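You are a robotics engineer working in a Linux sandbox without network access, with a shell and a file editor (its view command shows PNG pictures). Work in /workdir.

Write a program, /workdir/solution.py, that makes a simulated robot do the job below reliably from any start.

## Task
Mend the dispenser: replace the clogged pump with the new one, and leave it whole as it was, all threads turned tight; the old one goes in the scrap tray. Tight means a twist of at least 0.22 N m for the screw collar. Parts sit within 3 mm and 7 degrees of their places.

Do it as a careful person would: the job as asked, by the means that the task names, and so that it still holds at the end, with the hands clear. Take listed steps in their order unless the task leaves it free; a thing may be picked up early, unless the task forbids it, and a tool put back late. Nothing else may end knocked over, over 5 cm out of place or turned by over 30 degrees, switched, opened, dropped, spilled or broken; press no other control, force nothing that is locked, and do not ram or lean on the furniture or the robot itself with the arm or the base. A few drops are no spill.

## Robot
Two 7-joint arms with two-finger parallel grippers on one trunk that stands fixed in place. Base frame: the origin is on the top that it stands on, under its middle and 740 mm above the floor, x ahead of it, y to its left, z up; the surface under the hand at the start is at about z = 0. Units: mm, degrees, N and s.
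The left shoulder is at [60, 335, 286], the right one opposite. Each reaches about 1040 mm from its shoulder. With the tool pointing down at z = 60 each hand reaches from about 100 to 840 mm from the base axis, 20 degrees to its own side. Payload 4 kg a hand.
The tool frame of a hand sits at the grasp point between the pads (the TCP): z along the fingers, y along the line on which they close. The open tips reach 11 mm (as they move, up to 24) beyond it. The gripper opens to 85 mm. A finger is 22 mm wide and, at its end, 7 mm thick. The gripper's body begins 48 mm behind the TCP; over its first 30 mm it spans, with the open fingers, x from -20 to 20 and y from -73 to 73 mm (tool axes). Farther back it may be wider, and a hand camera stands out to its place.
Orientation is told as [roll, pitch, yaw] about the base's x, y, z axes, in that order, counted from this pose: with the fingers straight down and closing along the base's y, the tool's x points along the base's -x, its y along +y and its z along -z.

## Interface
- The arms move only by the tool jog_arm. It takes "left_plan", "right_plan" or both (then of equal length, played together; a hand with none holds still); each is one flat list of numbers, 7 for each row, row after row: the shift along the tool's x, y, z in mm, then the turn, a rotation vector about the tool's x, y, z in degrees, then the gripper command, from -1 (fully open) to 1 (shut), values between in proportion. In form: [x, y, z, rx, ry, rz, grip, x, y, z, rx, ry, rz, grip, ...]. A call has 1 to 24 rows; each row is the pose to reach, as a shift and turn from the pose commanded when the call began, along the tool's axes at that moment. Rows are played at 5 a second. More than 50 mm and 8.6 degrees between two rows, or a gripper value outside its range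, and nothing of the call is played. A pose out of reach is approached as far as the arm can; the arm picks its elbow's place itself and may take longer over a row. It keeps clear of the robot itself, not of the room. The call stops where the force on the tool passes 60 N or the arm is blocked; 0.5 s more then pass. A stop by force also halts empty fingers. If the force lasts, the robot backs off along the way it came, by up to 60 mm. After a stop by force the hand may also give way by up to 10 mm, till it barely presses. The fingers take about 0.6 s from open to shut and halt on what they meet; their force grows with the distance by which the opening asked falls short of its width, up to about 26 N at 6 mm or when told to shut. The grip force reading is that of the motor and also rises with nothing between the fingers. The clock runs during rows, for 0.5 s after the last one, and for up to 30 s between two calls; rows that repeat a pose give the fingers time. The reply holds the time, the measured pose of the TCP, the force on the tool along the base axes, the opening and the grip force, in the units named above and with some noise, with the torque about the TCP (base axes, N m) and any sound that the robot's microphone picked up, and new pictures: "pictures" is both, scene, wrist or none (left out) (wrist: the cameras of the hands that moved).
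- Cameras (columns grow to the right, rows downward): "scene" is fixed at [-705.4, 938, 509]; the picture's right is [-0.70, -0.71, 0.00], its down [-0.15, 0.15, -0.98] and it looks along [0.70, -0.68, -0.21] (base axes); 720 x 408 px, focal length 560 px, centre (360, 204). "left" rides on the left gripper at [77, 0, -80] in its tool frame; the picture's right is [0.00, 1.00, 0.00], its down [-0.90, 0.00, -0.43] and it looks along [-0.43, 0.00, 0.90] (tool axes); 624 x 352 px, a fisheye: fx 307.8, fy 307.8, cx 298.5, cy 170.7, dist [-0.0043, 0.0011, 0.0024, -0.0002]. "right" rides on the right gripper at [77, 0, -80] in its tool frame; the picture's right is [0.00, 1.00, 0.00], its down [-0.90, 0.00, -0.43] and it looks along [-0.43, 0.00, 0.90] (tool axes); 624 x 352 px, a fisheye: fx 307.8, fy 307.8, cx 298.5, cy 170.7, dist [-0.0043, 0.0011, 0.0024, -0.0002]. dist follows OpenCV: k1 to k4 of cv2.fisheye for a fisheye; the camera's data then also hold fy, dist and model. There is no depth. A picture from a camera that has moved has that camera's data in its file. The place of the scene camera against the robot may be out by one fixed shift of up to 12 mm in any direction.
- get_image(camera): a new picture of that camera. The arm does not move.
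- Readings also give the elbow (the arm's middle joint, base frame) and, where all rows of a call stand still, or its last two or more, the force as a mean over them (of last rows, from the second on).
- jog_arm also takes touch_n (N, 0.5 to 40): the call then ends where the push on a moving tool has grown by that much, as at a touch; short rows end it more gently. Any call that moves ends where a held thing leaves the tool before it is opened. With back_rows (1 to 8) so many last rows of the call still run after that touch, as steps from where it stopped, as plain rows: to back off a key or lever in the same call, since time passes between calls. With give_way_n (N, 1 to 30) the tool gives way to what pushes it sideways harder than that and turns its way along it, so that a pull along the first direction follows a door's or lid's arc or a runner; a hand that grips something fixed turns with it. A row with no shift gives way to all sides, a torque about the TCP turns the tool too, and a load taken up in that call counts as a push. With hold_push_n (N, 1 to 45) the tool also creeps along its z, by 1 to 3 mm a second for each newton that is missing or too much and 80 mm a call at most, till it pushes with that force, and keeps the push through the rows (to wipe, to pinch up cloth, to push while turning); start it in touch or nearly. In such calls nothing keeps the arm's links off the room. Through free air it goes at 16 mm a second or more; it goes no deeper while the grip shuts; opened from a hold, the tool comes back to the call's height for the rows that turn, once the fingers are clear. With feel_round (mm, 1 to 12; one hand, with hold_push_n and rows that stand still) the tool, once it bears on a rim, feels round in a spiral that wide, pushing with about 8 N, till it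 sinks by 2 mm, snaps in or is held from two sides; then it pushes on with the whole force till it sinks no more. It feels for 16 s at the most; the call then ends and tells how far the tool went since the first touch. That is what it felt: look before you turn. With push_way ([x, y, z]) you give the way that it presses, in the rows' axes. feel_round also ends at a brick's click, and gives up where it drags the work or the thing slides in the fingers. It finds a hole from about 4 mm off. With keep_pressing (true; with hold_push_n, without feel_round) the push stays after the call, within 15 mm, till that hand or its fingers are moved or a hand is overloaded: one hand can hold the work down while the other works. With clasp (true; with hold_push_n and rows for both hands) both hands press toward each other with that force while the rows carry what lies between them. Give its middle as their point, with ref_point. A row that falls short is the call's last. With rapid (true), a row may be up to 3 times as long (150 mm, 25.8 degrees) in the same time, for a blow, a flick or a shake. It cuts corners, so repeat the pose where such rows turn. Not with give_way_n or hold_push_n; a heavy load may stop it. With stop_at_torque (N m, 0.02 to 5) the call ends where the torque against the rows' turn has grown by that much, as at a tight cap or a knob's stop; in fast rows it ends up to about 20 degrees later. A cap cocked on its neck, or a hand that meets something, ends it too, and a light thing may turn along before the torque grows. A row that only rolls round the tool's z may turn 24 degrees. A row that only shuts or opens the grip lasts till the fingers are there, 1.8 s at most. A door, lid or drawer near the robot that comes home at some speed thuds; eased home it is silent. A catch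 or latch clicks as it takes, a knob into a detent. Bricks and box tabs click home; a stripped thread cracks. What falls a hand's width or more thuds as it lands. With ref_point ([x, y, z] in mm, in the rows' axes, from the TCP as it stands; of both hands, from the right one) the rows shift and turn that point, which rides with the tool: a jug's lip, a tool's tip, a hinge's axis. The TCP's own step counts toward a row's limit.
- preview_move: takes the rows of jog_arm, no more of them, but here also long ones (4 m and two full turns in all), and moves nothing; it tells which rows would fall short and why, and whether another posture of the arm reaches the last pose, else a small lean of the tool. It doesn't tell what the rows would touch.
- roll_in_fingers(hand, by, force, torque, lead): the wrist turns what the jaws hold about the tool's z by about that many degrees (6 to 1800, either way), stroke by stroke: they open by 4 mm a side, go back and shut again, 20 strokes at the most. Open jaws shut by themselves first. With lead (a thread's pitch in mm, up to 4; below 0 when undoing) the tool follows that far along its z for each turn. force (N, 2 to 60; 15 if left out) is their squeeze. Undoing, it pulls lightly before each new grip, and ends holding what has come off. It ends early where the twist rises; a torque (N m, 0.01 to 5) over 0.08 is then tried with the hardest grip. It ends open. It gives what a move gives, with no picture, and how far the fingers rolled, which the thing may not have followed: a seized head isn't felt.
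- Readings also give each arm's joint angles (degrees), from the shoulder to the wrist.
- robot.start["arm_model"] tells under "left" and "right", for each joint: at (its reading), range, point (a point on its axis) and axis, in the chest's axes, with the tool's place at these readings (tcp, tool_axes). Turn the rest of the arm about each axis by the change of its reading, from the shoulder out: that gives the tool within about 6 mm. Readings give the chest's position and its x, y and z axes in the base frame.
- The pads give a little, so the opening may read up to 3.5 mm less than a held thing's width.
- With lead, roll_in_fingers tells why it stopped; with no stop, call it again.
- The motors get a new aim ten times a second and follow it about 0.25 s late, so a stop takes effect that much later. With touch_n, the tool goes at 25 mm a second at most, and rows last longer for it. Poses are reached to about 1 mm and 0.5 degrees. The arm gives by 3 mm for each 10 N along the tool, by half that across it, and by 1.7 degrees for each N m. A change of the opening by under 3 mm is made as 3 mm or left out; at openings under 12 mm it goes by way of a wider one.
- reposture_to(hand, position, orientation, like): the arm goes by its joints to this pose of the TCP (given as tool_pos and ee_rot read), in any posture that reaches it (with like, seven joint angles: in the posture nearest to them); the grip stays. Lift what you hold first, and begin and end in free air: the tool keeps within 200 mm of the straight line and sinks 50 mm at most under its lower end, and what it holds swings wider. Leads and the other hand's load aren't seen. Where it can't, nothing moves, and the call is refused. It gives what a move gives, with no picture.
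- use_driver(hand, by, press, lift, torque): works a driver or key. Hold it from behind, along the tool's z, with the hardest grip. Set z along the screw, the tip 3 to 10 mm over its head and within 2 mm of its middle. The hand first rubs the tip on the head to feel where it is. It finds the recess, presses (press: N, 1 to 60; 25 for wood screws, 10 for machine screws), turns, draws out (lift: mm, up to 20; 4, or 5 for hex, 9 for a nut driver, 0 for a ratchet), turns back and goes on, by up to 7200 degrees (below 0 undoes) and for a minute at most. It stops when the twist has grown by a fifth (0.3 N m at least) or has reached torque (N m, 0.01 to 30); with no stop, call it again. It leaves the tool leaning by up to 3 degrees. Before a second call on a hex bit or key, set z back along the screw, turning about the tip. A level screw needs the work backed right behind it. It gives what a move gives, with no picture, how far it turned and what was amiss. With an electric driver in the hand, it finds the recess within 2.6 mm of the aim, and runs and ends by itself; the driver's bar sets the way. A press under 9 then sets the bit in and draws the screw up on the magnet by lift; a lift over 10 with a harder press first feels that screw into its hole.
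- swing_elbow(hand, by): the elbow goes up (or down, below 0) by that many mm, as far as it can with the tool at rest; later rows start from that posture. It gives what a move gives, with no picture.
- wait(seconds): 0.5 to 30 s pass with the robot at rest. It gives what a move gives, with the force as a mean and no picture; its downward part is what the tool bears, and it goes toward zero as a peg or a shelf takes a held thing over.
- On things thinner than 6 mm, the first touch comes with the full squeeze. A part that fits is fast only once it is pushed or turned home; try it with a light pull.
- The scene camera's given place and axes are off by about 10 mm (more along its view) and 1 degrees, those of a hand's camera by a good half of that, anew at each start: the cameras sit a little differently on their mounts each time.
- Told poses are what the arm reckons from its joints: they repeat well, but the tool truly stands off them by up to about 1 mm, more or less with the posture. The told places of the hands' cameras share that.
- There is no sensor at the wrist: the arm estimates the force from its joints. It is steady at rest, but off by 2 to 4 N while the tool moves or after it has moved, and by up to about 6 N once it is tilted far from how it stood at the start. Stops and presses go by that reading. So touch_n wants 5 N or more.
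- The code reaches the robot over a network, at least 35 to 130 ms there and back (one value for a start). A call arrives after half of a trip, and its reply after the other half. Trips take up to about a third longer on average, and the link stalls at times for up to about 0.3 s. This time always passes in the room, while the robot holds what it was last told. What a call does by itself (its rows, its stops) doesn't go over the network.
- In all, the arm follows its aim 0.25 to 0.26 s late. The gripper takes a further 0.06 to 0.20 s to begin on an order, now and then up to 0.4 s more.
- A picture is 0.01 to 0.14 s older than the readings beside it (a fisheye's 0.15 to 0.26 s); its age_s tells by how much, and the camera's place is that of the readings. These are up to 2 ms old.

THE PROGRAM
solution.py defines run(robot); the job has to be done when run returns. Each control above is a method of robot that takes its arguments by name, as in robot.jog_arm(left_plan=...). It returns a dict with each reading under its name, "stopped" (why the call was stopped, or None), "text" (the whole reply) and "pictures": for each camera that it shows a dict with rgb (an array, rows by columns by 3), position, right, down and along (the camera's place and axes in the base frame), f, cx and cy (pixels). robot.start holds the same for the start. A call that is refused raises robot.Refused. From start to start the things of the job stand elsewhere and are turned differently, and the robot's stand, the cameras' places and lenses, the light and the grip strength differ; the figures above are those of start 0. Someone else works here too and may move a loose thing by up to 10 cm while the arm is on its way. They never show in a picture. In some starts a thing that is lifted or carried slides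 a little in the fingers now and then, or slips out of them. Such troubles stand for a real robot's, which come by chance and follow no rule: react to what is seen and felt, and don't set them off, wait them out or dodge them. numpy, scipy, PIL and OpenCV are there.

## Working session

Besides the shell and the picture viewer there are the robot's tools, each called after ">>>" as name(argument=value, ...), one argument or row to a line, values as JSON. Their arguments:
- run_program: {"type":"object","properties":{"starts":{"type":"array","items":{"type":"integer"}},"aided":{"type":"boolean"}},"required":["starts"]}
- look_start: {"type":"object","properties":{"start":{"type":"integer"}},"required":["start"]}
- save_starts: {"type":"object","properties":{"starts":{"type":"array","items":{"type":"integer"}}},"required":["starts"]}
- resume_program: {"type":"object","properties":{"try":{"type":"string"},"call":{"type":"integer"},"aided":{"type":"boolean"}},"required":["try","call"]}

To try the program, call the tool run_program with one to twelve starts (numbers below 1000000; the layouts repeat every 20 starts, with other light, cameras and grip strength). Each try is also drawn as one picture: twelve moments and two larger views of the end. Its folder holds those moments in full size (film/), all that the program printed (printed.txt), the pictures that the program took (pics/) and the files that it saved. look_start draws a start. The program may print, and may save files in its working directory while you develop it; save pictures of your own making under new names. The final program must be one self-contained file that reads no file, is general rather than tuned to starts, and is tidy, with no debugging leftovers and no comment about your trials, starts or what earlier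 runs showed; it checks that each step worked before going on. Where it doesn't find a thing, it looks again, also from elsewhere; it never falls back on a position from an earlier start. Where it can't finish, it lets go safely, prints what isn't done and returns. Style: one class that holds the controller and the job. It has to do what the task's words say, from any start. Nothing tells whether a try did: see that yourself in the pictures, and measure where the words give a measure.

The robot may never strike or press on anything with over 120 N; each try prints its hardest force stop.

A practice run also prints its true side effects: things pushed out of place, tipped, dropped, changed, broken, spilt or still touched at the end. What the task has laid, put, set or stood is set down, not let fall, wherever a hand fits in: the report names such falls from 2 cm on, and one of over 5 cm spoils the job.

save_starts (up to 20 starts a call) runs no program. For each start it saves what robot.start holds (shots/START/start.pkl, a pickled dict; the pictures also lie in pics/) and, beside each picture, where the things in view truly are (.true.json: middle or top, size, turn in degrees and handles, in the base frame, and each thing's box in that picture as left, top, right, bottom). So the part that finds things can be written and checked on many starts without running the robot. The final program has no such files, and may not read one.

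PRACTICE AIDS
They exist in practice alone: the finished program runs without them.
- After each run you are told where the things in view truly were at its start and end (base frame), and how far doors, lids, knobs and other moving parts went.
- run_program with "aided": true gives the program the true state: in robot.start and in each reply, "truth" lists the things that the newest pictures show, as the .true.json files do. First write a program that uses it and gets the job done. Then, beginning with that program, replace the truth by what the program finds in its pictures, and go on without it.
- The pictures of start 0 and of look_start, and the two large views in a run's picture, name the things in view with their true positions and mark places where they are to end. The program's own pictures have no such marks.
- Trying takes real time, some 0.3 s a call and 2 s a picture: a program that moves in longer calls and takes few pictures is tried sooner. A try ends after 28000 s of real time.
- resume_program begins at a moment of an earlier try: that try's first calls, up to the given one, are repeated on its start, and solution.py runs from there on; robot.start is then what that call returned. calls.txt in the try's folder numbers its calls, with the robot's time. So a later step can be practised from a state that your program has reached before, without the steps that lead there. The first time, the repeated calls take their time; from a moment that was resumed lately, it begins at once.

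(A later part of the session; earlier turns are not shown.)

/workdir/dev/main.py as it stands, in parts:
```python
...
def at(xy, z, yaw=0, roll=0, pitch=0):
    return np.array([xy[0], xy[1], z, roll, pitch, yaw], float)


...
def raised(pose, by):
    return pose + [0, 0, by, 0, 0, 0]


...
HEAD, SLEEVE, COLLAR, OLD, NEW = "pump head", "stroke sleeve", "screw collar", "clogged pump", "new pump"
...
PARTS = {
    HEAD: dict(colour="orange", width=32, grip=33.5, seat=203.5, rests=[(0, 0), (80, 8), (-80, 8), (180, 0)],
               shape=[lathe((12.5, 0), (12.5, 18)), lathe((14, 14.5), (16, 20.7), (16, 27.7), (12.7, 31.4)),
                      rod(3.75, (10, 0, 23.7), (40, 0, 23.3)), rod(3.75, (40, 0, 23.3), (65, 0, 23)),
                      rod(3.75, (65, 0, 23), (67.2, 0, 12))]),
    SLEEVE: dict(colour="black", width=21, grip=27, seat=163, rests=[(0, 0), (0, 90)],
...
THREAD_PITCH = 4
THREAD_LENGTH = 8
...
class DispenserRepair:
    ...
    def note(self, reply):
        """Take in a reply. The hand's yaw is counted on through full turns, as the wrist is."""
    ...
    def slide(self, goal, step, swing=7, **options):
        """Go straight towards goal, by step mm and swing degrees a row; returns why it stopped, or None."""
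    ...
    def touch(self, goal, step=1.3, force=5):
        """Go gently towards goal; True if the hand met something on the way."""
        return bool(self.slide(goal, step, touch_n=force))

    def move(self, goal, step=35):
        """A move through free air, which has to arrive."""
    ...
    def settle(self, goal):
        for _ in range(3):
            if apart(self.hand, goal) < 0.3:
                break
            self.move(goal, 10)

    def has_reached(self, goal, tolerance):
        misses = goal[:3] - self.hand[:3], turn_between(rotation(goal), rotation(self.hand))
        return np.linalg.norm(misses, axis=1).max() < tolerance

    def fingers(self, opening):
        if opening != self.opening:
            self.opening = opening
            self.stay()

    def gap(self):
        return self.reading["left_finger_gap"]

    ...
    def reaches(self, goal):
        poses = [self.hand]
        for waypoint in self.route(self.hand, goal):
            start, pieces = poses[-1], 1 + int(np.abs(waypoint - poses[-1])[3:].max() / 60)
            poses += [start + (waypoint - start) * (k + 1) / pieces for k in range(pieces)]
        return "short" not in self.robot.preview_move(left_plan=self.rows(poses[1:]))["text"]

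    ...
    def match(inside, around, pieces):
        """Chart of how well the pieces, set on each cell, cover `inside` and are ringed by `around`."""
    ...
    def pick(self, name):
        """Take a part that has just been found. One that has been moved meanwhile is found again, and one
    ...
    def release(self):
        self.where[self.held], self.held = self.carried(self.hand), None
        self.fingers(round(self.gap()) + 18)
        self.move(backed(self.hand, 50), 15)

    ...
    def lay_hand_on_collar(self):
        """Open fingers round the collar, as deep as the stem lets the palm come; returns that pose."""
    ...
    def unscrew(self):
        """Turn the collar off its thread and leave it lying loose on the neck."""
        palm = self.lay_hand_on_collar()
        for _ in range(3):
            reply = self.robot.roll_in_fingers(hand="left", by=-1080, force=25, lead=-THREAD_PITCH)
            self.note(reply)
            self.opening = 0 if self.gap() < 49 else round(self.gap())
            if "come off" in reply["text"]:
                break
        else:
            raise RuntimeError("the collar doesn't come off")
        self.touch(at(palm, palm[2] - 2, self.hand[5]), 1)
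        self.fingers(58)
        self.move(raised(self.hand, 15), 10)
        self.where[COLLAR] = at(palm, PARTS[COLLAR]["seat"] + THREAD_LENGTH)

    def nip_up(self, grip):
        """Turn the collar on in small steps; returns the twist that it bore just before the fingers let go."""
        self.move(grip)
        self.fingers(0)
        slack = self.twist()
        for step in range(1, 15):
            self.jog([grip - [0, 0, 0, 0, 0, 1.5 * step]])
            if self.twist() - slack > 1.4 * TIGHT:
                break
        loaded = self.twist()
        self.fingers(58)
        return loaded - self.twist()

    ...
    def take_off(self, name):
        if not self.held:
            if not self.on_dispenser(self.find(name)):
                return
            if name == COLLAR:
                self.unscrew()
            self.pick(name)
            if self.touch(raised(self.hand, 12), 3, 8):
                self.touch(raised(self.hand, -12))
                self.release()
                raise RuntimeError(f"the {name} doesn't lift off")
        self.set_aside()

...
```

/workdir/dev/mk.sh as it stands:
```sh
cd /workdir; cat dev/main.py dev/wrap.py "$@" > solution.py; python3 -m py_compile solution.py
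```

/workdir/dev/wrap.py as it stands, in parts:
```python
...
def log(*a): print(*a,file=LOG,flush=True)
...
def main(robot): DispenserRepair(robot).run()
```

```bash
cd /workdir; cut -c1-260 runs/014_start0/log.txt | head -150
```

```text
== survey [] call 0 t 0.0
   #1 2.5 swing {'by': 150} [368.9, 399.0, 447.3] [-0.1, 0.0, 0.1] F [-0.1, -0.1, -0.1] Tz -0.01 gap 85.1 0.0 q [-4, 0, 8, 80, 0, 99, -167]  ['right hand out of reach, approached as far as the arm can: row 1']
   #2 3.7 jog_a  [279.6, 399.4, 447.3] [-0.1, -0.3, 0.1] F [0.9, 1.6, 1.4] Tz -0.05 gap 85.1 0.0 q [-6, -11, 8, 90, 1, 100, -165]  
   #3 11.6 repos {'position': [280, 230, 440], 'orientation': [0, 0, 180], 'like': [0, 0, -20, 95, 0, 85, -20]} [280.2, 230.0, 439.8] [0.0, 0.0, 180.0] F [-0.3, 1.8, 0.0] Tz 0.08 gap 85.1 0.1 q [11, -9, -9, 90, -1, 98, -21]  
   #4 13.1 jog_a  [389.9, 179.8, 439.3] [-0.1, -0.1, 180.0] F [-2.7, 1.3, 0.1] Tz -0.09 gap 85.1 0.1 q [14, 7, -11, 74, 1, 98, -26]  
   #5 13.9 jog_a  [389.6, 179.7, 420.2] [-0.1, 0.0, -180.0] F [-1.3, 1.5, 0.6] Tz -0.02 gap 85.1 0.1 q [14, 7, -11, 78, 1, 94, -26]  
   #7 pic v001 [('new pump', [194.0, 305.0, 116.0], -90.0, 0), ('stroke sleeve', [154.0, 105.0, 173.0], -90.0, 0), ('pump head', [127.0, 105.0, 218.0], -90.0, 2), ('screw collar', [154.0, 105.0, 146.0], -90.0, 0), ('clogged pump', [154.0, 105.0, 123.0], -90.0,
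   #8 16.9 jog_a  [199.9, 230.5, 420.0] [0.0, 0.1, -180.0] F [0.7, 0.6, 0.7] Tz -0.11 gap 85.1 0.0 q [13, -19, -11, 100, -3, 98, -25]  
   #10 pic v002 [('new pump', [194.0, 305.0, 116.0], -90.0, 0), ('stroke sleeve', [154.0, 105.0, 173.0], -90.0, 0), ('pump head', [127.0, 105.0, 218.0], -90.0, 2), ('screw collar', [154.0, 105.0, 146.0], -90.0, 0), ('clogged pump', [154.0, 105.0, 123.0], -90.0
   #11 21.1 jog_a  [200.5, -49.6, 422.0] [0.0, 0.0, -180.0] F [-0.2, 2.0, -0.6] Tz 0.01 gap 85.1 0.1 q [38, 17, -45, 69, 12, 97, -81]  
   #13 pic v003 [('new pump', [194.0, 305.0, 116.0], -90.0, 0), ('stroke sleeve', [154.0, 105.0, 173.0], -90.0, 0), ('pump head', [127.0, 105.0, 218.0], -90.0, 2), ('screw collar', [154.0, 105.0, 146.0], -90.0, 0), ('clogged pump', [154.0, 105.0, 123.0], -90.0
   #14 24.3 jog_a  [339.5, -50.5, 421.9] [0.0, 0.0, -180.0] F [0.1, 1.5, -0.1] Tz -0.05 gap 85.1 0.1 q [32, 27, -42, 55, 18, 102, -67]  
   #16 pic v004 [('new pump', [194.0, 305.0, 116.0], -90.0, 0), ('stroke sleeve', [154.0, 105.0, 173.0], -90.0, 0), ('pump head', [127.0, 105.0, 218.0], -90.0, 2), ('screw collar', [154.0, 105.0, 146.0], -90.0, 0), ('clogged pump', [154.0, 105.0, 123.0], -90.0
 - spot_dispenser [] -> [162.5 100.    0.    0.    0.  178. ] cpu 0.2
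   #17 29.3 jog_a  [162.8, 100.3, 421.0] [0.2, 0.1, 99.9] F [-0.6, 0.9, 1.0] Tz -0.03 gap 85.1 0.0 q [4, -12, -45, 92, -8, 96, 30]  
   #18 30.6 jog_a  [162.8, 99.4, 290.2] [0.1, -0.1, 99.9] F [0.4, 0.8, 0.9] Tz -0.05 gap 85.1 0.1 q [5, -8, -51, 114, -6, 71, 25]  
   #20 pic v005 [('new pump', [194.0, 305.0, 116.0], -90.0, 0), ('stroke sleeve', [154.0, 105.0, 173.0], -90.0, 0), ('pump head', [127.0, 105.0, 218.0], -90.0, 2), ('screw collar', [154.0, 105.0, 146.0], -90.0, 0), ('clogged pump', [154.0, 105.0, 123.0], -90.0
   #21 34.7 jog_a  [162.6, 100.4, 289.7] [0.0, 0.1, -179.9] F [0.0, 0.6, 1.0] Tz -0.05 gap 85.1 0.0 q [-18, -17, -63, 114, -16, 74, -39]  
   #23 pic v006 [('new pump', [194.0, 305.0, 116.0], -90.0, 0), ('stroke sleeve', [154.0, 105.0, 173.0], -90.0, 0), ('pump head', [127.0, 105.0, 218.0], -90.0, 2), ('screw collar', [154.0, 105.0, 146.0], -90.0, 0), ('clogged pump', [154.0, 105.0, 123.0], -90.0
   #24 38.9 jog_a  [162.6, 99.6, 289.8] [0.2, 0.0, -99.9] F [-0.3, 0.5, 1.3] Tz 0.01 gap 85.1 0.0 q [-40, -38, -58, 114, -32, 88, -90]  
   #26 pic v007 [('new pump', [194.0, 305.0, 116.0], -90.0, 0), ('stroke sleeve', [154.0, 105.0, 173.0], -90.0, 0), ('pump head', [127.0, 105.0, 218.0], -90.0, 2), ('screw collar', [154.0, 105.0, 146.0], -90.0, 0), ('clogged pump', [154.0, 105.0, 123.0], -90.0
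 - measure_dispenser [array([162.5, 100. ,   0. ,   0. ,   0. , 178. ])] -> [153.4 104.4   0.    0.    0.  179.9] mount [-0.6  2.1 -0.5 -0.7 -0.4 -0.4] cpu 0.3
 - spot_stand [] -> [195.  302.5   0.    0.    0.    0. ] cpu 0.3
 - spot_tray [] -> [ 137.5 -200.     0.     0.     0.     0. ] cpu 0.6
== take_off ['pump head'] call 26 t 39.9
   #27 preview every row is in reach
 - choose [] -> (array([153.4, 104.4, 270.9,   0. ,   0. , 230. ]),) cpu 0.0
   #28 43.2 jog_a  [153.8, 104.2, 289.6] [0.0, -0.3, -130.1] F [0.5, 0.4, 0.6] Tz 0.02 gap 85.1 0.1 q [-31, -30, -60, 115, -26, 82, -71]  
   #29 44.0 jog_a  [153.5, 104.6, 271.0] [-0.1, -0.2, -130.0] F [-1.6, 0.4, 2.1] Tz -0.02 gap 85.1 0.1 q [-32, -31, -62, 118, -27, 79, -70]  
   #31 pic v008 [('new pump', [194.0, 305.0, 116.0], -90.0, 0), ('stroke sleeve', [154.0, 105.0, 173.0], -90.0, 0), ('pump head', [127.0, 105.0, 218.0], -90.0, 2), ('screw collar', [154.0, 105.0, 146.0], -90.0, 0), ('clogged pump', [154.0, 105.0, 123.0], -90.0
 - fit_part ['pump head', array([153.4, 104.4, 203.5,   0. ,   0. , 179.9])] -> (array([153. , 104.5, 203.8,   0.1,   0.7, 179.8]), np.float64(0.96)) cpu 0.0
 - recognise ['pump head'] -> [153.  104.5 203.8   0.1   0.7 179.8] cpu 0.0
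   #32 preview every row is in reach
 - choose [] -> (array([153. , 104.5, 271.4,   0. ,   0. , 150. ]),) cpu 0.0
   #33 48.1 jog_a  [153.2, 104.5, 271.5] [0.0, -0.1, 149.9] F [-0.9, 0.9, 0.0] Tz -0.2 gap 85.1 0.0 q [-6, -12, -59, 117, -11, 68, -18]  
   #35 pic v009 [('new pump', [194.0, 305.0, 116.0], -90.0, 0), ('stroke sleeve', [154.0, 105.0, 173.0], -90.0, 0), ('pump head', [127.0, 105.0, 218.0], -90.0, 2), ('screw collar', [154.0, 105.0, 146.0], -90.0, 0), ('clogged pump', [154.0, 105.0, 123.0], -90.0
 - fit_part ['pump head', array([153. , 104.5, 203.8,   0.1,   0.7, 179.8])] -> (array([153.4, 104.5, 203.7,   0.2,   1.3, 180. ]), np.float64(0.9458612744013468)) cpu 0.0
 - recognise ['pump head'] -> [153.4 104.5 203.7   0.2   1.3 180. ] cpu 0.0
 - find ['pump head'] -> [153.4 104.5 203.7   0.2   1.3 180. ] cpu 0.1
   #36 preview every row is in reach
 - choose [] -> (array([153.4, 104.5, 237.2,   0. ,   0. , 180. ]), 32, None) cpu 0.0
   #37 50.6 jog_a  [153.1, 104.5, 271.5] [0.0, -0.1, 150.1] F [-0.9, 1.0, -0.2] Tz -0.22 gap 54.5 0.2 q [-6, -12, -59, 117, -11, 68, -18]  
   #38 52.1 jog_a  [153.2, 104.9, 271.8] [-0.2, 0.1, -179.6] F [-0.8, 1.4, 0.5] Tz 0.05 gap 54.5 0.0 q [-17, -18, -63, 117, -17, 71, -39]  
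   #39 54.1 jog_a {'touch_n': 7} [153.8, 104.3, 237.9] [0.0, 0.3, 179.8] F [-1.0, 0.7, 2.4] Tz -0.1 gap 54.5 0.0 q [-22, -15, -71, 122, -16, 63, -40]  
 - reach_round ['pump head', array([153.4, 104.5, 237.2,   0. ,   0. , 180. ])] -> True cpu 0.0
   #40 55.4 jog_a  [153.9, 104.3, 237.4] [0.1, 0.3, 179.8] F [-0.3, 1.2, 2.3] Tz -0.07 gap 31.7 25.8 q [-22, -15, -71, 122, -16, 63, -40]  
 - close_on ['pump head', 32] -> True hold [  0.6   0.  -33.7   0.1   1.    0.2] cpu 0.0
   #41 56.8 jog_a {'touch_n': 8} [153.7, 104.6, 249.1] [0.0, 0.3, 179.8] F [-1.3, 1.9, -0.8] Tz -0.05 gap 31.7 26.2 q [-19, -16, -68, 121, -16, 65, -40]  
   #42 preview every row is in reach
 - choose [] -> (array([330.9, 135. ,  34. ,   0. ,   0. , 180. ]),) cpu 0.0
   #43 58.0 jog_a  [153.5, 104.4, 269.0] [0.1, 0.3, 179.8] F [0.1, 1.3, 0.1] Tz -0.12 gap 31.7 26.0 q [-17, -17, -63, 118, -16, 70, -39]  
   #44 61.2 jog_a  [331.2, 134.4, 269.0] [0.1, 0.2, 179.8] F [-2.4, 0.7, -0.4] Tz 0.09 gap 31.7 25.8 q [-18, 15, -67, 106, 16, 68, -53]  
   #45 64.7 jog_a  [331.0, 135.3, 68.9] [0.0, 0.1, 179.9] F [0.2, 1.0, 0.9] Tz -0.23 gap 31.7 25.6 q [4, 35, -43, 125, 43, 35, -78]  
   #46 66.6 jog_a {'touch_n': 5} [331.0, 135.3, 42.0] [0.0, 0.1, 179.9] F [0.0, 0.5, 2.4] Tz 0.01 gap 31.7 25.8 q [7, 38, -39, 126, 48, 31, -84]  
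   #47 69.1 jog_a {'touch_n': 5} [331.6, 135.0, 34.4] [0.0, 0.1, 179.9] F [-0.5, 0.4, 2.1] Tz -0.06 gap 31.7 25.7 q [8, 39, -37, 126, 50, 30, -85] row 10 (left hand): the force on the tool changed by as much as was asked; the  
   #48 70.4 jog_a  [331.7, 135.0, 34.4] [0.0, 0.1, 179.9] F [-0.3, 0.2, 1.8] Tz -0.05 gap 50.5 0.0 q [8, 39, -37, 126, 50, 30, -85]  
   #49 71.9 jog_a  [331.4, 135.5, 84.1] [0.0, 0.2, 179.8] F [-0.8, 1.8, -0.7] Tz -0.05 gap 50.5 0.0 q [2, 33, -45, 124, 40, 38, -76]  
 - lay_down [array([330.9, 135. ,  34. ,   0. ,   0. , 180. ]), 9] -> True cpu 0.0
== take_off ['stroke sleeve'] call 49 t 71.9
   #50 73.2 jog_a  [331.4, 135.7, 83.8] [0.0, 0.1, 179.9] F [-1.2, 1.8, -0.6] Tz -0.05 gap 60.4 0.0 q [2, 33, -45, 124, 40, 38, -76]  
   #51 preview every row is in reach
 - choose [] -> (array([153.4, 104.4, 257. ,   0. ,   0. , 230. ]),) cpu 0.0
   #52 74.8 jog_a  [330.7, 136.1, 256.8] [0.1, 0.3, 179.9] F [-1.8, 0.2, -0.1] Tz -0.11 gap 60.4 0.1 q [-18, 16, -67, 107, 17, 66, -54]  
   #53 77.0 jog_a  [153.4, 103.9, 256.9] [-0.1, 0.0, -129.8] F [0.5, 1.1, 0.1] Tz 0.04 gap 60.4 0.0 q [-16, -14, -66, 119, -14, 67, -93]  
   #55 pic v010 [('new pump', [194.0, 305.0, 116.0], -90.0, 0), ('stroke sleeve', [154.0, 105.0, 173.0], -90.0, 0), ('pump head', [305.0, 135.0, 16.0], -90.0, 0), ('screw collar', [154.0, 105.0, 146.0], -90.0, 0), ('clogged pump', [154.0, 105.0, 123.0], -90.0,
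 - fit_part ['stroke sleeve', array([153.4, 104.4, 163. ,   0. ,   0. , 179.9])] -> (array([152.9, 103.5, 161.1,   0. ,  -0. , 180.1]), np.float64(0.8763277747414329)) cpu 0.0
 - recognise ['stroke sleeve'] -> [152.9 103.5 161.1   0.   -0.  180.1] cpu 0.0
   #56 preview every row is in reach
 - choose [] -> (array([152.9, 103.5, 257. ,   0. ,   0. , 150. ]),) cpu 0.0
   #57 81.1 jog_a  [153.7, 103.3, 258.4] [-0.3, -0.2, 149.9] F [-0.6, 0.7, 0.8] Tz -0.01 gap 60.4 0.1 q [6, -6, -54, 119, -6, 65, -27]  
   #59 pic v011 [('new pump', [194.0, 305.0, 116.0], -90.0, 0), ('stroke sleeve', [154.0, 105.0, 173.0], -90.0, 0), ('pump head', [305.0, 135.0, 16.0], -90.0, 0), ('screw collar', [154.0, 105.0, 146.0], -90.0, 0), ('clogged pump', [154.0, 105.0, 123.0], -90.0,
 - fit_part ['stroke sleeve', array([152.9, 103.5, 161.1,   0. ,  -0. , 180.1])] -> (array([153.4, 104.2, 163.2,   0. ,  -0. , 183.4]), np.float64(0.8813362545437283)) cpu 0.0
 - recognise ['stroke sleeve'] -> [153.4 104.2 163.2   0.   -0.  183.4] cpu 0.0
 - find ['stroke sleeve'] -> [153.4 104.2 163.2   0.   -0.  183.4] cpu 0.1
   #60 preview every row is in reach
 - choose [] -> (array([153.4, 104.2, 190.2,   0. ,   0. , 180. ]), 21, None) cpu 0.0
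   #61 83.4 jog_a  [153.6, 103.3, 258.4] [-0.3, -0.2, 150.1] F [-0.5, 0.6, 0.5] Tz -0.03 gap 43.2 0.1 q [6, -6, -54, 119, -6, 65, -27]  
   #62 84.9 jog_a  [153.7, 104.3, 258.8] [0.1, 0.1, -179.8] F [-0.8, 0.8, 1.0] Tz -0.22 gap 43.2 0.1 q [0, -8, -57, 119, -8, 65, -54]  
   #63 85.9 jog_a  [153.4, 104.2, 225.0] [-0.1, -0.1, -179.9] F [-0.3, 0.0, 2.0] Tz -0.09 gap 43.2 0.0 q [0, -2, -63, 124, -3, 57, -61]  
   #64 87.8 jog_a {'touch_n': 7} [152.9, 104.4, 189.9] [-0.1, -0.1, -179.9] F [-0.9, 0.5, 1.8] Tz 0.03 gap 43.2 0.1 q [5, 6, -65, 128, 7, 49, -75]  
 - reach_round ['stroke sleeve', array([153.4, 104.2, 190.2,   0. ,   0. , 180. ])] -> True cpu 0.0
   #65 89.2 jog_a  [152.9, 104.4, 189.8] [-0.1, -0.1, -179.9] F [-1.1, 0.9, 1.5] Tz -0.03 gap 20.8 25.3 q [5, 5, -65, 128, 7, 49, -75]  
 - close_on ['stroke sleeve', 21] -> True hold [ -0.5   0.  -26.6   0.1   0.1   3.3] cpu 0.0
   #66 90.5 jog_a {'touch_n': 8} [152.5, 104.3, 201.8] [0.0, -0.1, -179.9] F [-1.5, 1.0, -1.5] Tz -0.06 gap 20.8 25.6 q [2, 2, -65, 127, 3, 51, -70]  
   #67 preview every row is in reach
 - choose [] -> (array([329.5, 240. ,  26.6,   0. ,   0. , 180. ]),) cpu 0.0
   #68 92.1 jog_a  [151.5, 103.8, 262.6] [0.0, 0.0, -179.9] F [0.5, 1.0, -0.1] Tz 0.0 gap 20.8 25.9 q [-2, -10, -58, 119, -9, 66, -52]  
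   #69 95.7 jog_a  [329.5, 240.4, 260.7] [0.0, -0.1, -179.9] F [-1.3, 0.0, 1.3] Tz -0.03 gap 20.8 26.0 q [-13, 1, -31, 114, 0, 64, -18]  
   #70 99.0 jog_a  [328.9, 239.1, 60.6] [0.0, -0.1, -179.9] F [-0.7, 1.5, 2.2] Tz -0.01 gap 20.8 25.8 q [2, 27, -20, 134, 25, 21, -45]  
   #71 101.0 jog_a {'touch_n': 5} [329.6, 239.5, 34.6] [-0.1, -0.1, -179.9] F [-1.0, 1.1, 1.7] Tz 0.05 gap 20.8 26.6 q [7, 31, -14, 135, 29, 15, -48]  
   #72 103.3 jog_a {'touch_n': 5} [329.2, 240.0, 26.8] [-0.1, -0.1, -179.9] F [-0.7, 1.1, 1.8] Tz 0.2 gap 20.8 26.4 q [8, 32, -12, 136, 30, 13, -49] row 9 (left hand): the force on the tool changed by as much as was asked; the c 
   #73 104.4 jog_a  [329.6, 239.9, 26.7] [-0.1, -0.1, -179.9] F [-0.9, 1.6, 0.3] Tz 0.1 gap 38.9 0.0 q [8, 32, -12, 136, 30, 13, -49]  
   #74 105.7 jog_a  [330.6, 239.8, 77.2] [-0.1, 0.0, -179.9] F [-2.3, -0.5, 0.4] Tz 0.0 gap 38.9 0.0 q [0, 24, -23, 133, 22, 25, -42]  
 - lay_down [array([329.5, 240. ,  26.6,   0. ,   0. , 180. ]), 9] -> True cpu 0.0
== take_off ['screw collar'] call 74 t 105.7
   #75 107.1 jog_a  [330.6, 239.8, 77.0] [-0.1, 0.0, -179.9] F [-2.2, -0.4, 0.9] Tz -0.01 gap 60.1 0.1 q [0, 24, -23, 133, 22, 25, -42]  
   #76 preview every row is in reach
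 - choose [] -> (array([153.4, 104.4, 257. ,   0. ,   0. , 230. ]),) cpu 0.0
   #77 108.9 jog_a  [330.4, 239.3, 257.1] [-0.1, 0.2, -179.9] F [-0.6, 1.2, -1.6] Tz -0.06 gap 60.1 0.0 q [-13, 1, -32, 115, 1, 63, -19]  
   #78 111.0 jog_a  [153.1, 104.9, 256.7] [0.2, -0.2, -130.2] F [0.1, 1.0, 0.5] Tz 0.03 gap 60.1 0.0 q [-10, -12, -63, 120, -12, 66, -96]  
   #80 pic v012 [('new pump', [194.0, 305.0, 116.0], -90.0, 0), ('stroke sleeve', [330.0, 240.0, 10.0], -90.0, 0), ('pump head', [305.0, 135.0, 16.0], -90.0, 0), ('screw collar', [154.0, 105.0, 146.0], -90.0, 0), ('clogged pump', [154.0, 105.0, 123.0], -90.0, 
 - fit_part ['screw collar', array([153.4, 104.4, 136.6,   0. ,   0. , 179.9])] -> (array([153. , 103.6, 136.4,  -0. ,  -0. , 180.9]), np.float64(1.0)) cpu 0.0
 - recognise ['screw collar'] -> [153.  103.6 136.4  -0.   -0.  180.9] cpu 0.0
   #81 preview every row is in reach
 - choose [] -> (array([153. , 103.6, 257. ,   0. ,   0. , 150. ]),) cpu 0.0
   #82 115.2 jog_a  [153.6, 104.4, 256.8] [0.0, -0.3, 149.7] F [0.2, 1.1, 0.4] Tz -0.21 gap 60.1 0.0 q [9, -6, -51, 119, -5, 64, -27]  
   #84 pic v013 [('new pump', [194.0, 305.0, 116.0], -90.0, 0), ('stroke sleeve', [330.0, 240.0, 10.0], -90.0, 0), ('pump head', [305.0, 135.0, 16.0], -90.0, 0), ('screw collar', [154.0, 105.0, 146.0], -90.0, 0), ('clogged pump', [154.0, 105.0, 123.0], -90.0, 
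 - fit_part ['screw collar', array([153. , 103.6, 136.4,  -0. ,  -0. , 180.9])] -> (array([153.1, 103.7, 136.5,   0. ,  -0. , 180.8]), np.float64(0.9730689341113681)) cpu 0.0
 - recognise ['screw collar'] -> [153.1 103.7 136.5   0.   -0.  180.8] cpu 0.0
 - find ['screw collar'] -> [153.1 103.7 136.5   0.   -0.  180.8] cpu 0.1
   #85 117.2 jog_a  [153.6, 104.5, 256.7] [0.0, -0.3, 149.9] F [0.3, 1.1, 0.5] Tz -0.24 gap 60.1 0.1 q [9, -6, -51, 119, -5, 64, -27]  
   #86 118.8 jog_a  [153.3, 103.5, 257.4] [0.3, 0.0, -179.7] F [-0.2, 0.7, 0.2] Tz -0.07 gap 56.8 0.0 q [4, -7, -54, 120, -7, 64, -55]  
   #87 119.7 jog_a  [152.9, 104.2, 198.1] [-0.2, -0.4, 179.8] F [-0.2, 1.1, 1.5] Tz -0.22 gap 56.8 0.0 q [6, 3, -62, 127, 3, 51, -70]  
   #88 120.4 jog_a  [153.2, 104.2, 198.2] [0.0, -0.2, 179.8] F [-0.1, 1.4, 1.3] Tz -0.23 gap 56.8 0.0 q [6, 3, -62, 127, 3, 50, -70]  
   #89 121.2 jog_a  [153.3, 104.0, 198.2] [0.3, 0.2, -179.7] F [-0.6, 1.2, 0.8] Tz -0.29 gap 56.8 0.0 q [6, 2, -61, 128, 3, 50, -70]  
   #90 121.9 jog_a  [152.7, 103.2, 198.1] [-0.3, 0.1, 179.8] F [-0.6, 0.8, 0.7] Tz -0.02 gap 56.8 0.1 q [7, 3, -62, 127, 4, 51, -72]  
   #91 126.9 jog_a {'touch_n': 5} [153.0, 103.9, 172.8] [-0.2, 0.1, 180.0] F [-0.1, 1.7, 2.1] Tz -0.08 gap 56.8 0.1 q [12, 9, -60, 130, 11, 45, -80] row 22 (left hand): the force on the tool changed by as much as was asked; the  
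   #92 196.8 roll_ {'by': -1080, 'force': 25, 'lead': -4} [154.3, 105.9, 186.5] [-0.5, 0.4, -100.1] F [-0.7, 1.2, -0.1] Tz -0.01 gap 46.5 25.5 q [36, 3, -30, 129, 1, 48, -148]  off its thread and is still held ['fingers rolled: -800.0', 'strokes: 5', 'stopped:
   #93 198.7 jog_a {'touch_n': 5} [153.9, 105.6, 181.2] [-0.6, 0.4, -100.1] F [-1.2, 1.5, 2.0] Tz -0.06 gap 46.5 25.4 q [37, 3, -30, 130, 2, 47, -149] row 7 (left hand): the force on the tool changed by as much as was asked; the c 
   #94 200.1 jog_a  [153.9, 105.6, 181.2] [-0.6, 0.4, -100.1] F [-1.4, 1.5, 1.9] Tz -0.06 gap 58.4 0.2 q [37, 3, -30, 130, 2, 47, -149]  
   #95 201.0 jog_a  [154.1, 105.4, 196.4] [-0.5, 0.4, -100.1] F [-0.5, 0.9, -0.3] Tz -0.06 gap 58.4 0.1 q [36, 1, -30, 128, 0, 50, -147]  
   #96 preview every row is in reach
 - choose [] -> (array([153.1, 103.7, 174.1,   0. ,   0. , 180. ]), 46.5, None) cpu 0.0
   #97 202.2 jog_a  [154.1, 105.4, 196.3] [-0.5, 0.4, -100.1] F [-0.4, 1.0, -0.2] Tz -0.05 gap 68.3 0.1 q [36, 1, -30, 128, 0, 50, -147]  
   #98 202.9 jog_a  [153.9, 105.2, 209.6] [-0.4, 0.3, -100.1] F [-0.3, 0.7, -0.7] Tz -0.05 gap 68.3 0.0 q [36, 0, -30, 126, 0, 53, -146]  
   #99 205.9 jog_a  [152.9, 103.6, 208.7] [0.0, 0.1, -179.9] F [0.5, 1.3, 0.3] Tz 0.02 gap 68.3 0.0 q [36, 0, -30, 127, 0, 53, -67]  
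   #100 207.8 jog_a {'touch_n': 7} [153.2, 103.8, 173.8] [0.0, 0.1, -179.8] F [-0.4, 1.5, 2.1] Tz 0.18 gap 68.3 0.1 q [37, 4, -31, 131, 3, 44, -71]  
 - reach_round ['screw collar', array([153.1, 103.7, 174.1,   0. ,   0. , 180. ])] -> True cpu 0.0
   #101 209.7 jog_a  [153.4, 104.1, 173.9] [-0.1, 0.1, -179.7] F [0.6, 3.9, 2.4] Tz 0.15 gap 45.9 25.7 q [37, 4, -31, 131, 3, 45, -71]  
 - close_on ['screw collar', 46.5] -> True hold [  0.4   0.  -29.3  -0.1   0.1 179.7] cpu 0.0
   #102 210.7 jog_a {'touch_n': 8} [154.1, 102.8, 176.5] [0.1, 0.2, -179.8] F [0.9, 1.5, 6.1] Tz -0.13 gap 45.9 25.9 q [37, 4, -31, 130, 3, 45, -71] row 3 (left hand): the force on the tool changed by as much as was asked; the c 
   #103 211.9 jog_a {'touch_n': 5} [154.3, 104.1, 173.1] [0.0, 0.1, -179.7] F [-0.1, 2.6, 1.8] Tz 0.0 gap 45.5 23.9 q [37, 4, -31, 131, 3, 44, -71] row 3 (left hand): the force on the tool changed by as much as was asked; the c 
   #104 213.2 jog_a  [153.5, 103.3, 173.3] [0.0, 0.1, -179.7] F [-0.5, 2.3, 0.9] Tz 0.0 gap 64.0 0.0 q [37, 4, -31, 131, 3, 44, -71]  
   #105 214.6 jog_a  [152.5, 102.7, 224.1] [0.1, 0.1, -179.7] F [-0.8, 1.4, 0.0] Tz 0.12 gap 64.0 0.0 q [36, -1, -30, 125, -1, 56, -66]  
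!! take_off the screw collar doesn't lift off
   #106 215.9 jog_a  [152.5, 102.7, 223.9] [0.1, 0.1, -179.8] F [-0.8, 1.6, 0.1] Tz 0.12 gap 82.8 0.0 q [36, -1, -30, 125, -1, 56, -66]  
== take_off ['screw collar'] call 106 t 215.9
   #107 preview every row is in reach
 - choose [] -> (array([154. , 104.1, 257. ,   0. ,   0. , 230. ]),) cpu 0.0
   #108 216.7 jog_a  [151.8, 103.6, 257.1] [0.1, 0.2, -179.7] F [-0.6, 1.5, 0.0] Tz -0.05 gap 82.8 0.1 q [35, -5, -29, 120, -2, 63, -63]  
   #109 218.9 jog_a  [153.7, 103.6, 256.7] [0.3, 0.1, -129.9] F [-0.6, 1.4, -0.1] Tz -0.01 gap 82.8 0.0 q [30, -5, -33, 120, -3, 63, -112]  
   #111 pic v014 [('new pump', [194.0, 305.0, 116.0], -90.0, 0), ('stroke sleeve', [330.0, 240.0, 10.0], -90.0, 0), ('pump head', [305.0, 135.0, 16.0], -90.0, 0), ('screw collar', [153.0, 104.0, 155.0], -15.0, 0), ('clogged pump', [153.0, 104.0, 123.0], -88.0,
 - fit_part ['screw collar', array([154. , 104.1, 143.8,  -0.1,  -0. ,  -0. ])] -> (array([152.3, 103.7, 144.6,  -0.1,  -0. ,  -1.7]), np.float64(0.9885057471264368)) cpu 0.0
 - recognise ['screw collar'] -> [152.3 103.7 144.6  -0.1  -0.   -1.7] cpu 0.0
   #112 preview every row is in reach
 - choose [] -> (array([152.3, 103.7, 257. ,   0. ,   0. , 150. ]),) cpu 0.0
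   #113 223.0 jog_a  [152.2, 103.4, 257.4] [-0.1, 0.0, 149.8] F [-0.8, 0.2, -0.9] Tz -0.04 gap 82.8 0.1 q [37, -5, -27, 120, -2, 64, -33]  
   #115 pic v015 [('new pump', [194.0, 305.0, 116.0], -90.0, 0), ('stroke sleeve', [330.0, 240.0, 10.0], -90.0, 0), ('pump head', [305.0, 135.0, 16.0], -90.0, 0), ('screw collar', [153.0, 104.0, 155.0], -15.0, 0), ('clogged pump', [153.0, 104.0, 123.0], -88.0,
 - fit_part ['screw collar', array([152.3, 103.7, 144.6,  -0.1,  -0. ,  -1.7])] -> (array([152.4, 103.7, 144.4,  -0.1,  -0. ,  -1.8]), np.float64(0.9897043483201847)) cpu 0.0
 - recognise ['screw collar'] -> [152.4 103.7 144.4  -0.1  -0.   -1.8] cpu 0.0
```

```bash
cd /workdir && cat > dev/lg.sh <<'E'
# usage: lg.sh dir from to
awk -v a=$2 -v b=$3 '{ if (match($0,/^   #[0-9]+/)) n=substr($0,5,RLENGTH-4)+0; if (n>=a && n<=b) print }' $1/log.txt | grep -v -e 'every row is in reach' -e '- choose' -e '- recognise' | sed -e 's/np.float64//; s/array//g; s/ cpu 0\.[0-4]//; s/(left hand): the force on the tool changed.*/TOUCH/; s/\(pic v[0-9]*\).*/\1/; s/  */ /g; s/, /,/g; s/jog_a //' | cut -c1-${4:-200}
E
for d in runs/014_start0 runs/014_start17; do grep -A3 "close_on \['screw" $d/log.txt | grep -e "touch_n" | cut -c1-200; grep roll_ $d/log.txt | cut -c1-400; done; grep -n -A22 "def .*collar\|roll_in" dev/aided.py | head -60
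```

```text
   #102 210.7 jog_a {'touch_n': 8} [154.1, 102.8, 176.5] [0.1, 0.2, -179.8] F [0.9, 1.5, 6.1] Tz -0.13 gap 45.9 25.9 q [37, 4, -31, 130, 3, 45, -71] row 3 (left hand): the force on the tool changed by
   #103 211.9 jog_a {'touch_n': 5} [154.3, 104.1, 173.1] [0.0, 0.1, -179.7] F [-0.1, 2.6, 1.8] Tz 0.0 gap 45.5 23.9 q [37, 4, -31, 131, 3, 44, -71] row 3 (left hand): the force on the tool changed by 
   #133 271.5 jog_a {'touch_n': 8} [152.2, 104.0, 175.1] [-0.2, -0.2, -179.8] F [-1.4, 2.3, 0.3] Tz -0.12 gap 46.9 26.1 q [42, 4, -26, 131, 2, 45, -70] row 2 (left hand): the force on the tool changed
   #134 272.5 jog_a {'touch_n': 5} [152.2, 104.0, 174.8] [-0.3, -0.2, -179.8] F [-1.2, 1.9, 0.8] Tz -0.07 gap 46.9 26.0 q [42, 4, -26, 131, 2, 45, -70] row 2 (left hand): the force on the tool changed
   #162 329.9 jog_a {'touch_n': 8} [152.4, 104.9, 174.4] [-0.2, 0.1, 179.9] F [-0.6, 1.7, 1.3] Tz -0.13 gap 46.9 25.4 q [44, 4, -23, 131, 2, 45, -70] row 3 (left hand): the force on the tool changed b
   #163 330.9 jog_a {'touch_n': 5} [152.4, 104.9, 174.4] [-0.4, 0.1, 179.9] F [-1.0, 0.9, 1.3] Tz -0.09 gap 46.9 25.6 q [44, 4, -23, 131, 2, 45, -70] row 2 (left hand): the force on the tool changed b
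   #190 395.9 jog_a {'touch_n': 8} [152.3, 104.7, 174.2] [-0.4, 0.1, -179.9] F [0.3, 3.7, 2.4] Tz -0.09 gap 46.9 25.4 q [46, 4, -22, 131, 2, 45, -70] row 3 (left hand): the force on the tool changed b
   #191 397.0 jog_a {'touch_n': 5} [152.3, 104.4, 174.2] [-0.4, 0.1, -179.9] F [-0.4, 2.5, 2.3] Tz -0.1 gap 46.9 25.8 q [46, 4, -22, 131, 2, 45, -70] row 2 (left hand): the force on the tool changed b
   #223 558.2 jog_a {'touch_n': 8} [152.4, 104.5, 175.0] [-0.3, 0.1, 179.9] F [0.0, 0.1, 3.1] Tz -0.06 gap 46.9 25.4 q [42, 4, -26, 131, 2, 45, -70] row 3 (left hand): the force on the tool changed by
   #224 559.5 jog_a {'touch_n': 5} [152.4, 104.0, 173.9] [-0.4, 0.0, 179.9] F [0.0, 0.7, 2.7] Tz -0.07 gap 46.9 26.0 q [42, 4, -26, 131, 2, 45, -70] row 4 (left hand): the force on the tool changed by
   #92 196.8 roll_ {'by': -1080, 'force': 25, 'lead': -4} [154.3, 105.9, 186.5] [-0.5, 0.4, -100.1] F [-0.7, 1.2, -0.1] Tz -0.01 gap 46.5 25.5 q [36, 3, -30, 129, 1, 48, -148]  off its thread and is still held ['fingers rolled: -800.0', 'strokes: 5', 'stopped: it has come off its thread and is still held']
   #123 257.3 roll_ {'by': -1080, 'force': 25, 'lead': -4} [153.1, 105.0, 180.5] [0.3, 0.0, -100.3] F [-0.1, 2.0, -1.4] Tz -0.18 gap 45.2 25.6 q [42, 3, -25, 130, 2, 46, -149]  off its thread and is still held ['fingers rolled: -260.0', 'strokes: 2', 'stopped: it has come off its thread and is still held']
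   #152 316.0 roll_ {'by': -1080, 'force': 25, 'lead': -4} [152.8, 104.2, 180.4] [0.0, -0.1, -100.0] F [0.0, 0.5, -1.2] Tz -0.38 gap 46.9 25.3 q [45, 2, -22, 130, 1, 46, -148]  off its thread and is still held ['fingers rolled: -260.0', 'strokes: 2', 'stopped: it has come off its thread and is still held']
   #180 381.4 roll_ {'by': -1080, 'force': 25, 'lead': -4} [154.4, 104.9, 179.8] [0.1, -0.2, -100.9] F [0.5, 1.7, -0.3] Tz -0.15 gap 45.2 25.7 q [46, 2, -21, 131, 1, 46, -147]  off its thread and is still held ['fingers rolled: -262.0', 'strokes: 3', 'stopped: it has come off its thread and is still held']
   #211 484.4 roll_ {'by': -1080, 'force': 25, 'lead': -4} [154.1, 105.8, 181.1] [-0.1, 0.3, -101.1] F [-1.2, 1.4, 0.6] Tz -0.06 gap 69.3 0.0 q [45, 3, -22, 130, 1, 46, -147]  ['fingers rolled: -620.0', 'strokes: 5']
   #212 523.4 roll_ {'by': -1080, 'force': 25, 'lead': -4} [153.1, 105.1, 188.5] [-0.1, -0.1, -173.9] F [0.6, 1.6, 1.3] Tz -0.03 gap 11.9 25.9 q [41, 2, -26, 129, 1, 48, -74] ut on nothing ['fingers rolled: -145.0', 'strokes: 3', 'stopped: the grip shut on nothing']
   #213 543.4 roll_ {'by': -1080, 'force': 25, 'lead': -4} [153.8, 105.6, 196.6] [-0.3, -0.2, -93.9] F [-0.6, 0.6, -0.7] Tz 0.04 gap 11.9 25.9 q [41, 0, -25, 128, 0, 50, -152]  off its thread and is still held ['fingers rolled: -260.0', 'strokes: 2', 'stopped: it has come off its thread and is still held']
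   #102 210.1 jog_a {'touch_n': 8} [154.6, 106.1, 175.0] [0.2, -0.1, -179.8] F [1.5, -0.5, -0.3] Tz 0.07 gap 46.4 37.2 q [35, 4, -32, 131, 3, 45, -70] row 3 (left hand): the force on the tool changed 
   #103 211.1 jog_a {'touch_n': 5} [154.7, 106.1, 174.6] [0.1, -0.1, -179.8] F [1.3, 0.2, -0.1] Tz 0.09 gap 46.4 37.6 q [35, 4, -32, 131, 3, 45, -70] row 2 (left hand): the force on the tool changed b
   #133 270.2 jog_a {'touch_n': 8} [154.5, 106.0, 174.0] [0.1, 0.0, 180.0] F [1.5, -0.8, -0.3] Tz 0.06 gap 46.4 37.9 q [41, 3, -26, 131, 2, 44, -69] row 3 (left hand): the force on the tool changed by
   #134 271.3 jog_a {'touch_n': 5} [154.6, 105.6, 173.9] [0.1, 0.0, 180.0] F [2.0, -0.4, 0.1] Tz 0.05 gap 46.4 37.8 q [41, 4, -26, 131, 2, 44, -69] row 3 (left hand): the force on the tool changed by 
   #161 327.9 jog_a {'touch_n': 8} [154.2, 106.2, 175.4] [-0.1, -0.3, 180.0] F [2.0, 0.3, -0.2] Tz -0.03 gap 46.8 37.6 q [43, 3, -23, 131, 1, 45, -68] row 3 (left hand): the force on the tool changed 
   #162 329.0 jog_a {'touch_n': 5} [154.2, 106.1, 175.2] [-0.2, -0.3, 180.0] F [1.9, 0.1, 0.0] Tz -0.02 gap 46.8 37.7 q [43, 3, -23, 131, 1, 45, -68] row 3 (left hand): the force on the tool changed b
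   #189 387.1 jog_a {'touch_n': 8} [154.9, 106.0, 174.8] [0.1, 0.0, -179.9] F [2.0, -1.9, 0.0] Tz -0.03 gap 46.8 37.8 q [45, 3, -22, 131, 1, 45, -68] row 3 (left hand): the force on the tool changed b
   #190 388.2 jog_a {'touch_n': 5} [155.0, 105.8, 174.6] [0.1, 0.0, -179.9] F [1.5, -1.1, 0.4] Tz -0.01 gap 46.8 37.7 q [45, 3, -22, 131, 1, 45, -69] row 3 (left hand): the force on the tool changed b
   #218 447.1 jog_a {'touch_n': 8} [155.5, 106.0, 174.9] [0.0, 0.0, -179.8] F [1.3, -2.0, -0.6] Tz -0.03 gap 45.1 37.8 q [46, 3, -21, 131, 1, 45, -69] row 3 (left hand): the force on the tool changed 
   #219 448.2 jog_a {'touch_n': 5} [155.6, 106.0, 174.7] [0.0, 0.0, -179.8] F [1.8, -1.5, -0.3] Tz -0.03 gap 45.1 37.6 q [46, 3, -21, 131, 1, 45, -69] row 2 (left hand): the force on the tool changed 
   #92 195.8 roll_ {'by': -1080, 'force': 25, 'lead': -4} [152.9, 105.8, 186.7] [0.3, 0.0, -100.8] F [2.4, 0.2, -2.1] Tz -0.01 gap 46.4 37.1 q [34, 2, -33, 130, 2, 47, -148]  off its thread and is still held ['fingers rolled: -800.0', 'strokes: 5', 'stopped: it has come off its thread and is still held']
   #123 255.5 roll_ {'by': -1080, 'force': 25, 'lead': -4} [154.0, 105.7, 180.3] [0.1, 0.1, -99.9] F [2.7, -1.0, -0.8] Tz -0.01 gap 46.0 37.7 q [41, 3, -26, 130, 2, 46, -149]  off its thread and is still held ['fingers rolled: -260.0', 'strokes: 2', 'stopped: it has come off its thread and is still held']
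   #151 313.2 roll_ {'by': -1080, 'force': 25, 'lead': -4} [154.7, 106.0, 181.2] [0.3, -0.3, -99.9] F [2.2, -0.9, -2.9] Tz -0.06 gap 46.0 37.4 q [44, 2, -23, 131, 1, 46, -148]  off its thread and is still held ['fingers rolled: -260.0', 'strokes: 2', 'stopped: it has come off its thread and is still held']
   #179 372.5 roll_ {'by': -1080, 'force': 25, 'lead': -4} [155.4, 105.6, 180.6] [0.0, -0.3, -99.8] F [1.2, -1.6, -1.1] Tz 0.03 gap 46.8 37.8 q [45, 2, -21, 130, 1, 46, -148]  off its thread and is still held ['fingers rolled: -260.0', 'strokes: 2', 'stopped: it has come off its thread and is still held']
   #208 432.2 roll_ {'by': -1080, 'force': 25, 'lead': -4} [154.6, 105.6, 180.4] [0.0, 0.1, -100.1] F [1.2, -1.6, -1.3] Tz -0.12 gap 46.8 38.2 q [46, 2, -21, 130, 1, 46, -148]  off its thread and is still held ['fingers rolled: -260.0', 'strokes: 2', 'stopped: it has come off its thread and is still held']
56:        r=b.upd(robot.roll_in_fingers(hand=h,by=-1080,force=25,lead=-4),h,'roll')
57-        if r['left_finger_gap']<49:break
58-    b.sync(h);b.grip[h]=1;Rr=ori(0,0,b.last['left_ee_rot'][2])
59-    go(D,170,Rr,step=1,touch_n=5,tag='seat');b.fingers(h,G(58));go(D,185,ori(0,0,180));fine(D,174.5);b.fingers(h,1);T(b,'screw collar')
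60-    go(D,270,step=10);T(b,'screw collar')
61-    park('screw collar',[370,310],30)
62-    S=ori(0,-85,-143); a=S[:,2]; P=np.array([154,105,195.])-14*a
63-    go([300,200],330,ori(0,-30,-143),g=G(50));q=P-70*a;go(q,q[2]+40,S);go(q,q[2],S);b.pic(h);go(P,P[2],S,step=10,touch_n=10,tag='side');b.fingers(h,1);T(b,'clogged pump')
64-    go(P,P[2]+150,S,step=12,tag='out');T(b,'clogged pump')
65-    go([230,50],350,ori(0,0,180));go([230,50],350,ori(0,0,90));Z=ori(0,0,0);go([220,-100],330,ori(0,0,70));go([205,-195],300,Z,tag='over');c,t=T(b,'clogged pump')
66-    tr=[t for t in robot.get_image(camera=h)['truth'] if t['name']=='scrap tray'];print(tr)
67-    go([205,-195],70,Z);T(b,'clogged pump');go([205,-195],25,Z,step=1.5,touch_n=5,tag='lay');b.fingers(h,G(40));go([205,-195],120,Z,step=20);T(b,'clogged pump');go([205,-195],320,Z);go([230,0],320,ori(0,0,90))
68-    N=[194,305]
69-    go([250,100],320);go(N,320,g=G(45));b.pic(h);go(N,270,ori(0,0,-100));b.pic(h);go(N,270);go(N,270,ori(0,0,100));b.pic(h);fine(N,260);b.pic(h);go(N,205,step=10,touch_n=8);b.fingers(h,1);go(N,360,step=12,tag='out');T(b,'new pump')
70-    go(D,365);fine(D,350);T(b,'new pump');go(D,225,step=5,touch_n=6,tag='in');go(D,200,step=1.3,touch_n=5,tag='in');b.fingers(h,G(45));go(D,270,step=20);T(b,'new pump')
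71-    fetch('screw collar',[370,310],30,47)
72-    fine(D,258);go(D,190,step=4,touch_n=6,tag='on');go(D,165,step=1.3,touch_n=5,tag='on');T(b,'screw collar');b.fingers(h,G(58))
73-    for i in range(12):
74-        go(D,173.8);b.go(h,g=1,tag='',free=False)
75-        r=go(D,173,ori(0,0,60),ang=5,free=False,touch_n=40,stop_at_torque=0.3,tag='stroke') if 0 else b.go(h,[*D,173],ori(0,0,60),ang=5,free=False,stop_at_torque=0.3,tag='stroke')
76-        b.go(h,g=G(58),tag='',free=False)
77-        if r['stopped']:
78-            go(D,173);t0=b.go(h,g=1,tag='',free=False)['left_ft_torque'][2];v=[]
```

```bash
cd /workdir && python3 - <<'E'
s=open('dev/main.py').read()
s=s.replace('''return "short" not in self.robot''','''return "every row is in reach" in self.robot''')
a=s.index('        palm = self.lay_hand_on_collar()\n        for _ in range(3):');b=s.index('    def nip_up')
s=s[:a]+'''        for _ in range(3):
            palm = self.lay_hand_on_collar()
            reply = self.robot.roll_in_fingers(hand="left", by=-1080, force=25, lead=-THREAD_PITCH)
            self.note(reply)
            self.opening = 0 if self.gap() < 49 else round(self.gap())
            if "come off" in reply["text"] and self.gap() > 42:
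                break
        else:
            raise RuntimeError("the collar doesn't come off")
        self.touch(at(palm, palm[2] - 2, self.hand[5]), 1)
        self.fingers(58)
        self.move(raised(self.hand, 15), 10)
        self.where[COLLAR] = at(palm, PARTS[COLLAR]["seat"] + THREAD_LENGTH)

'''+s[b:]
s=s.replace('''            if name == COLLAR:
                self.unscrew()
            self.pick(name)
            if self.touch(raised(self.hand, 12), 3, 8):
                self.touch(raised(self.hand, -12))
                self.release()
''','''            if name == COLLAR:
                self.unscrew()
            self.pick(name)
            grip = self.hand
            if self.slide(raised(grip, 8), 3) or self.reading["left_wrist_force"][2] < -7:
                self.slide(grip, 2)
                self.release()
''')
open('dev/main.py','w').write(s)
E
python3 dev/vs.py runs/013_start6/v{19,20,21,22,23,24,25,26,27,28,29,32,33,34,39,40}.pkl -c 4 -s .7
```

```text
(no output)
```

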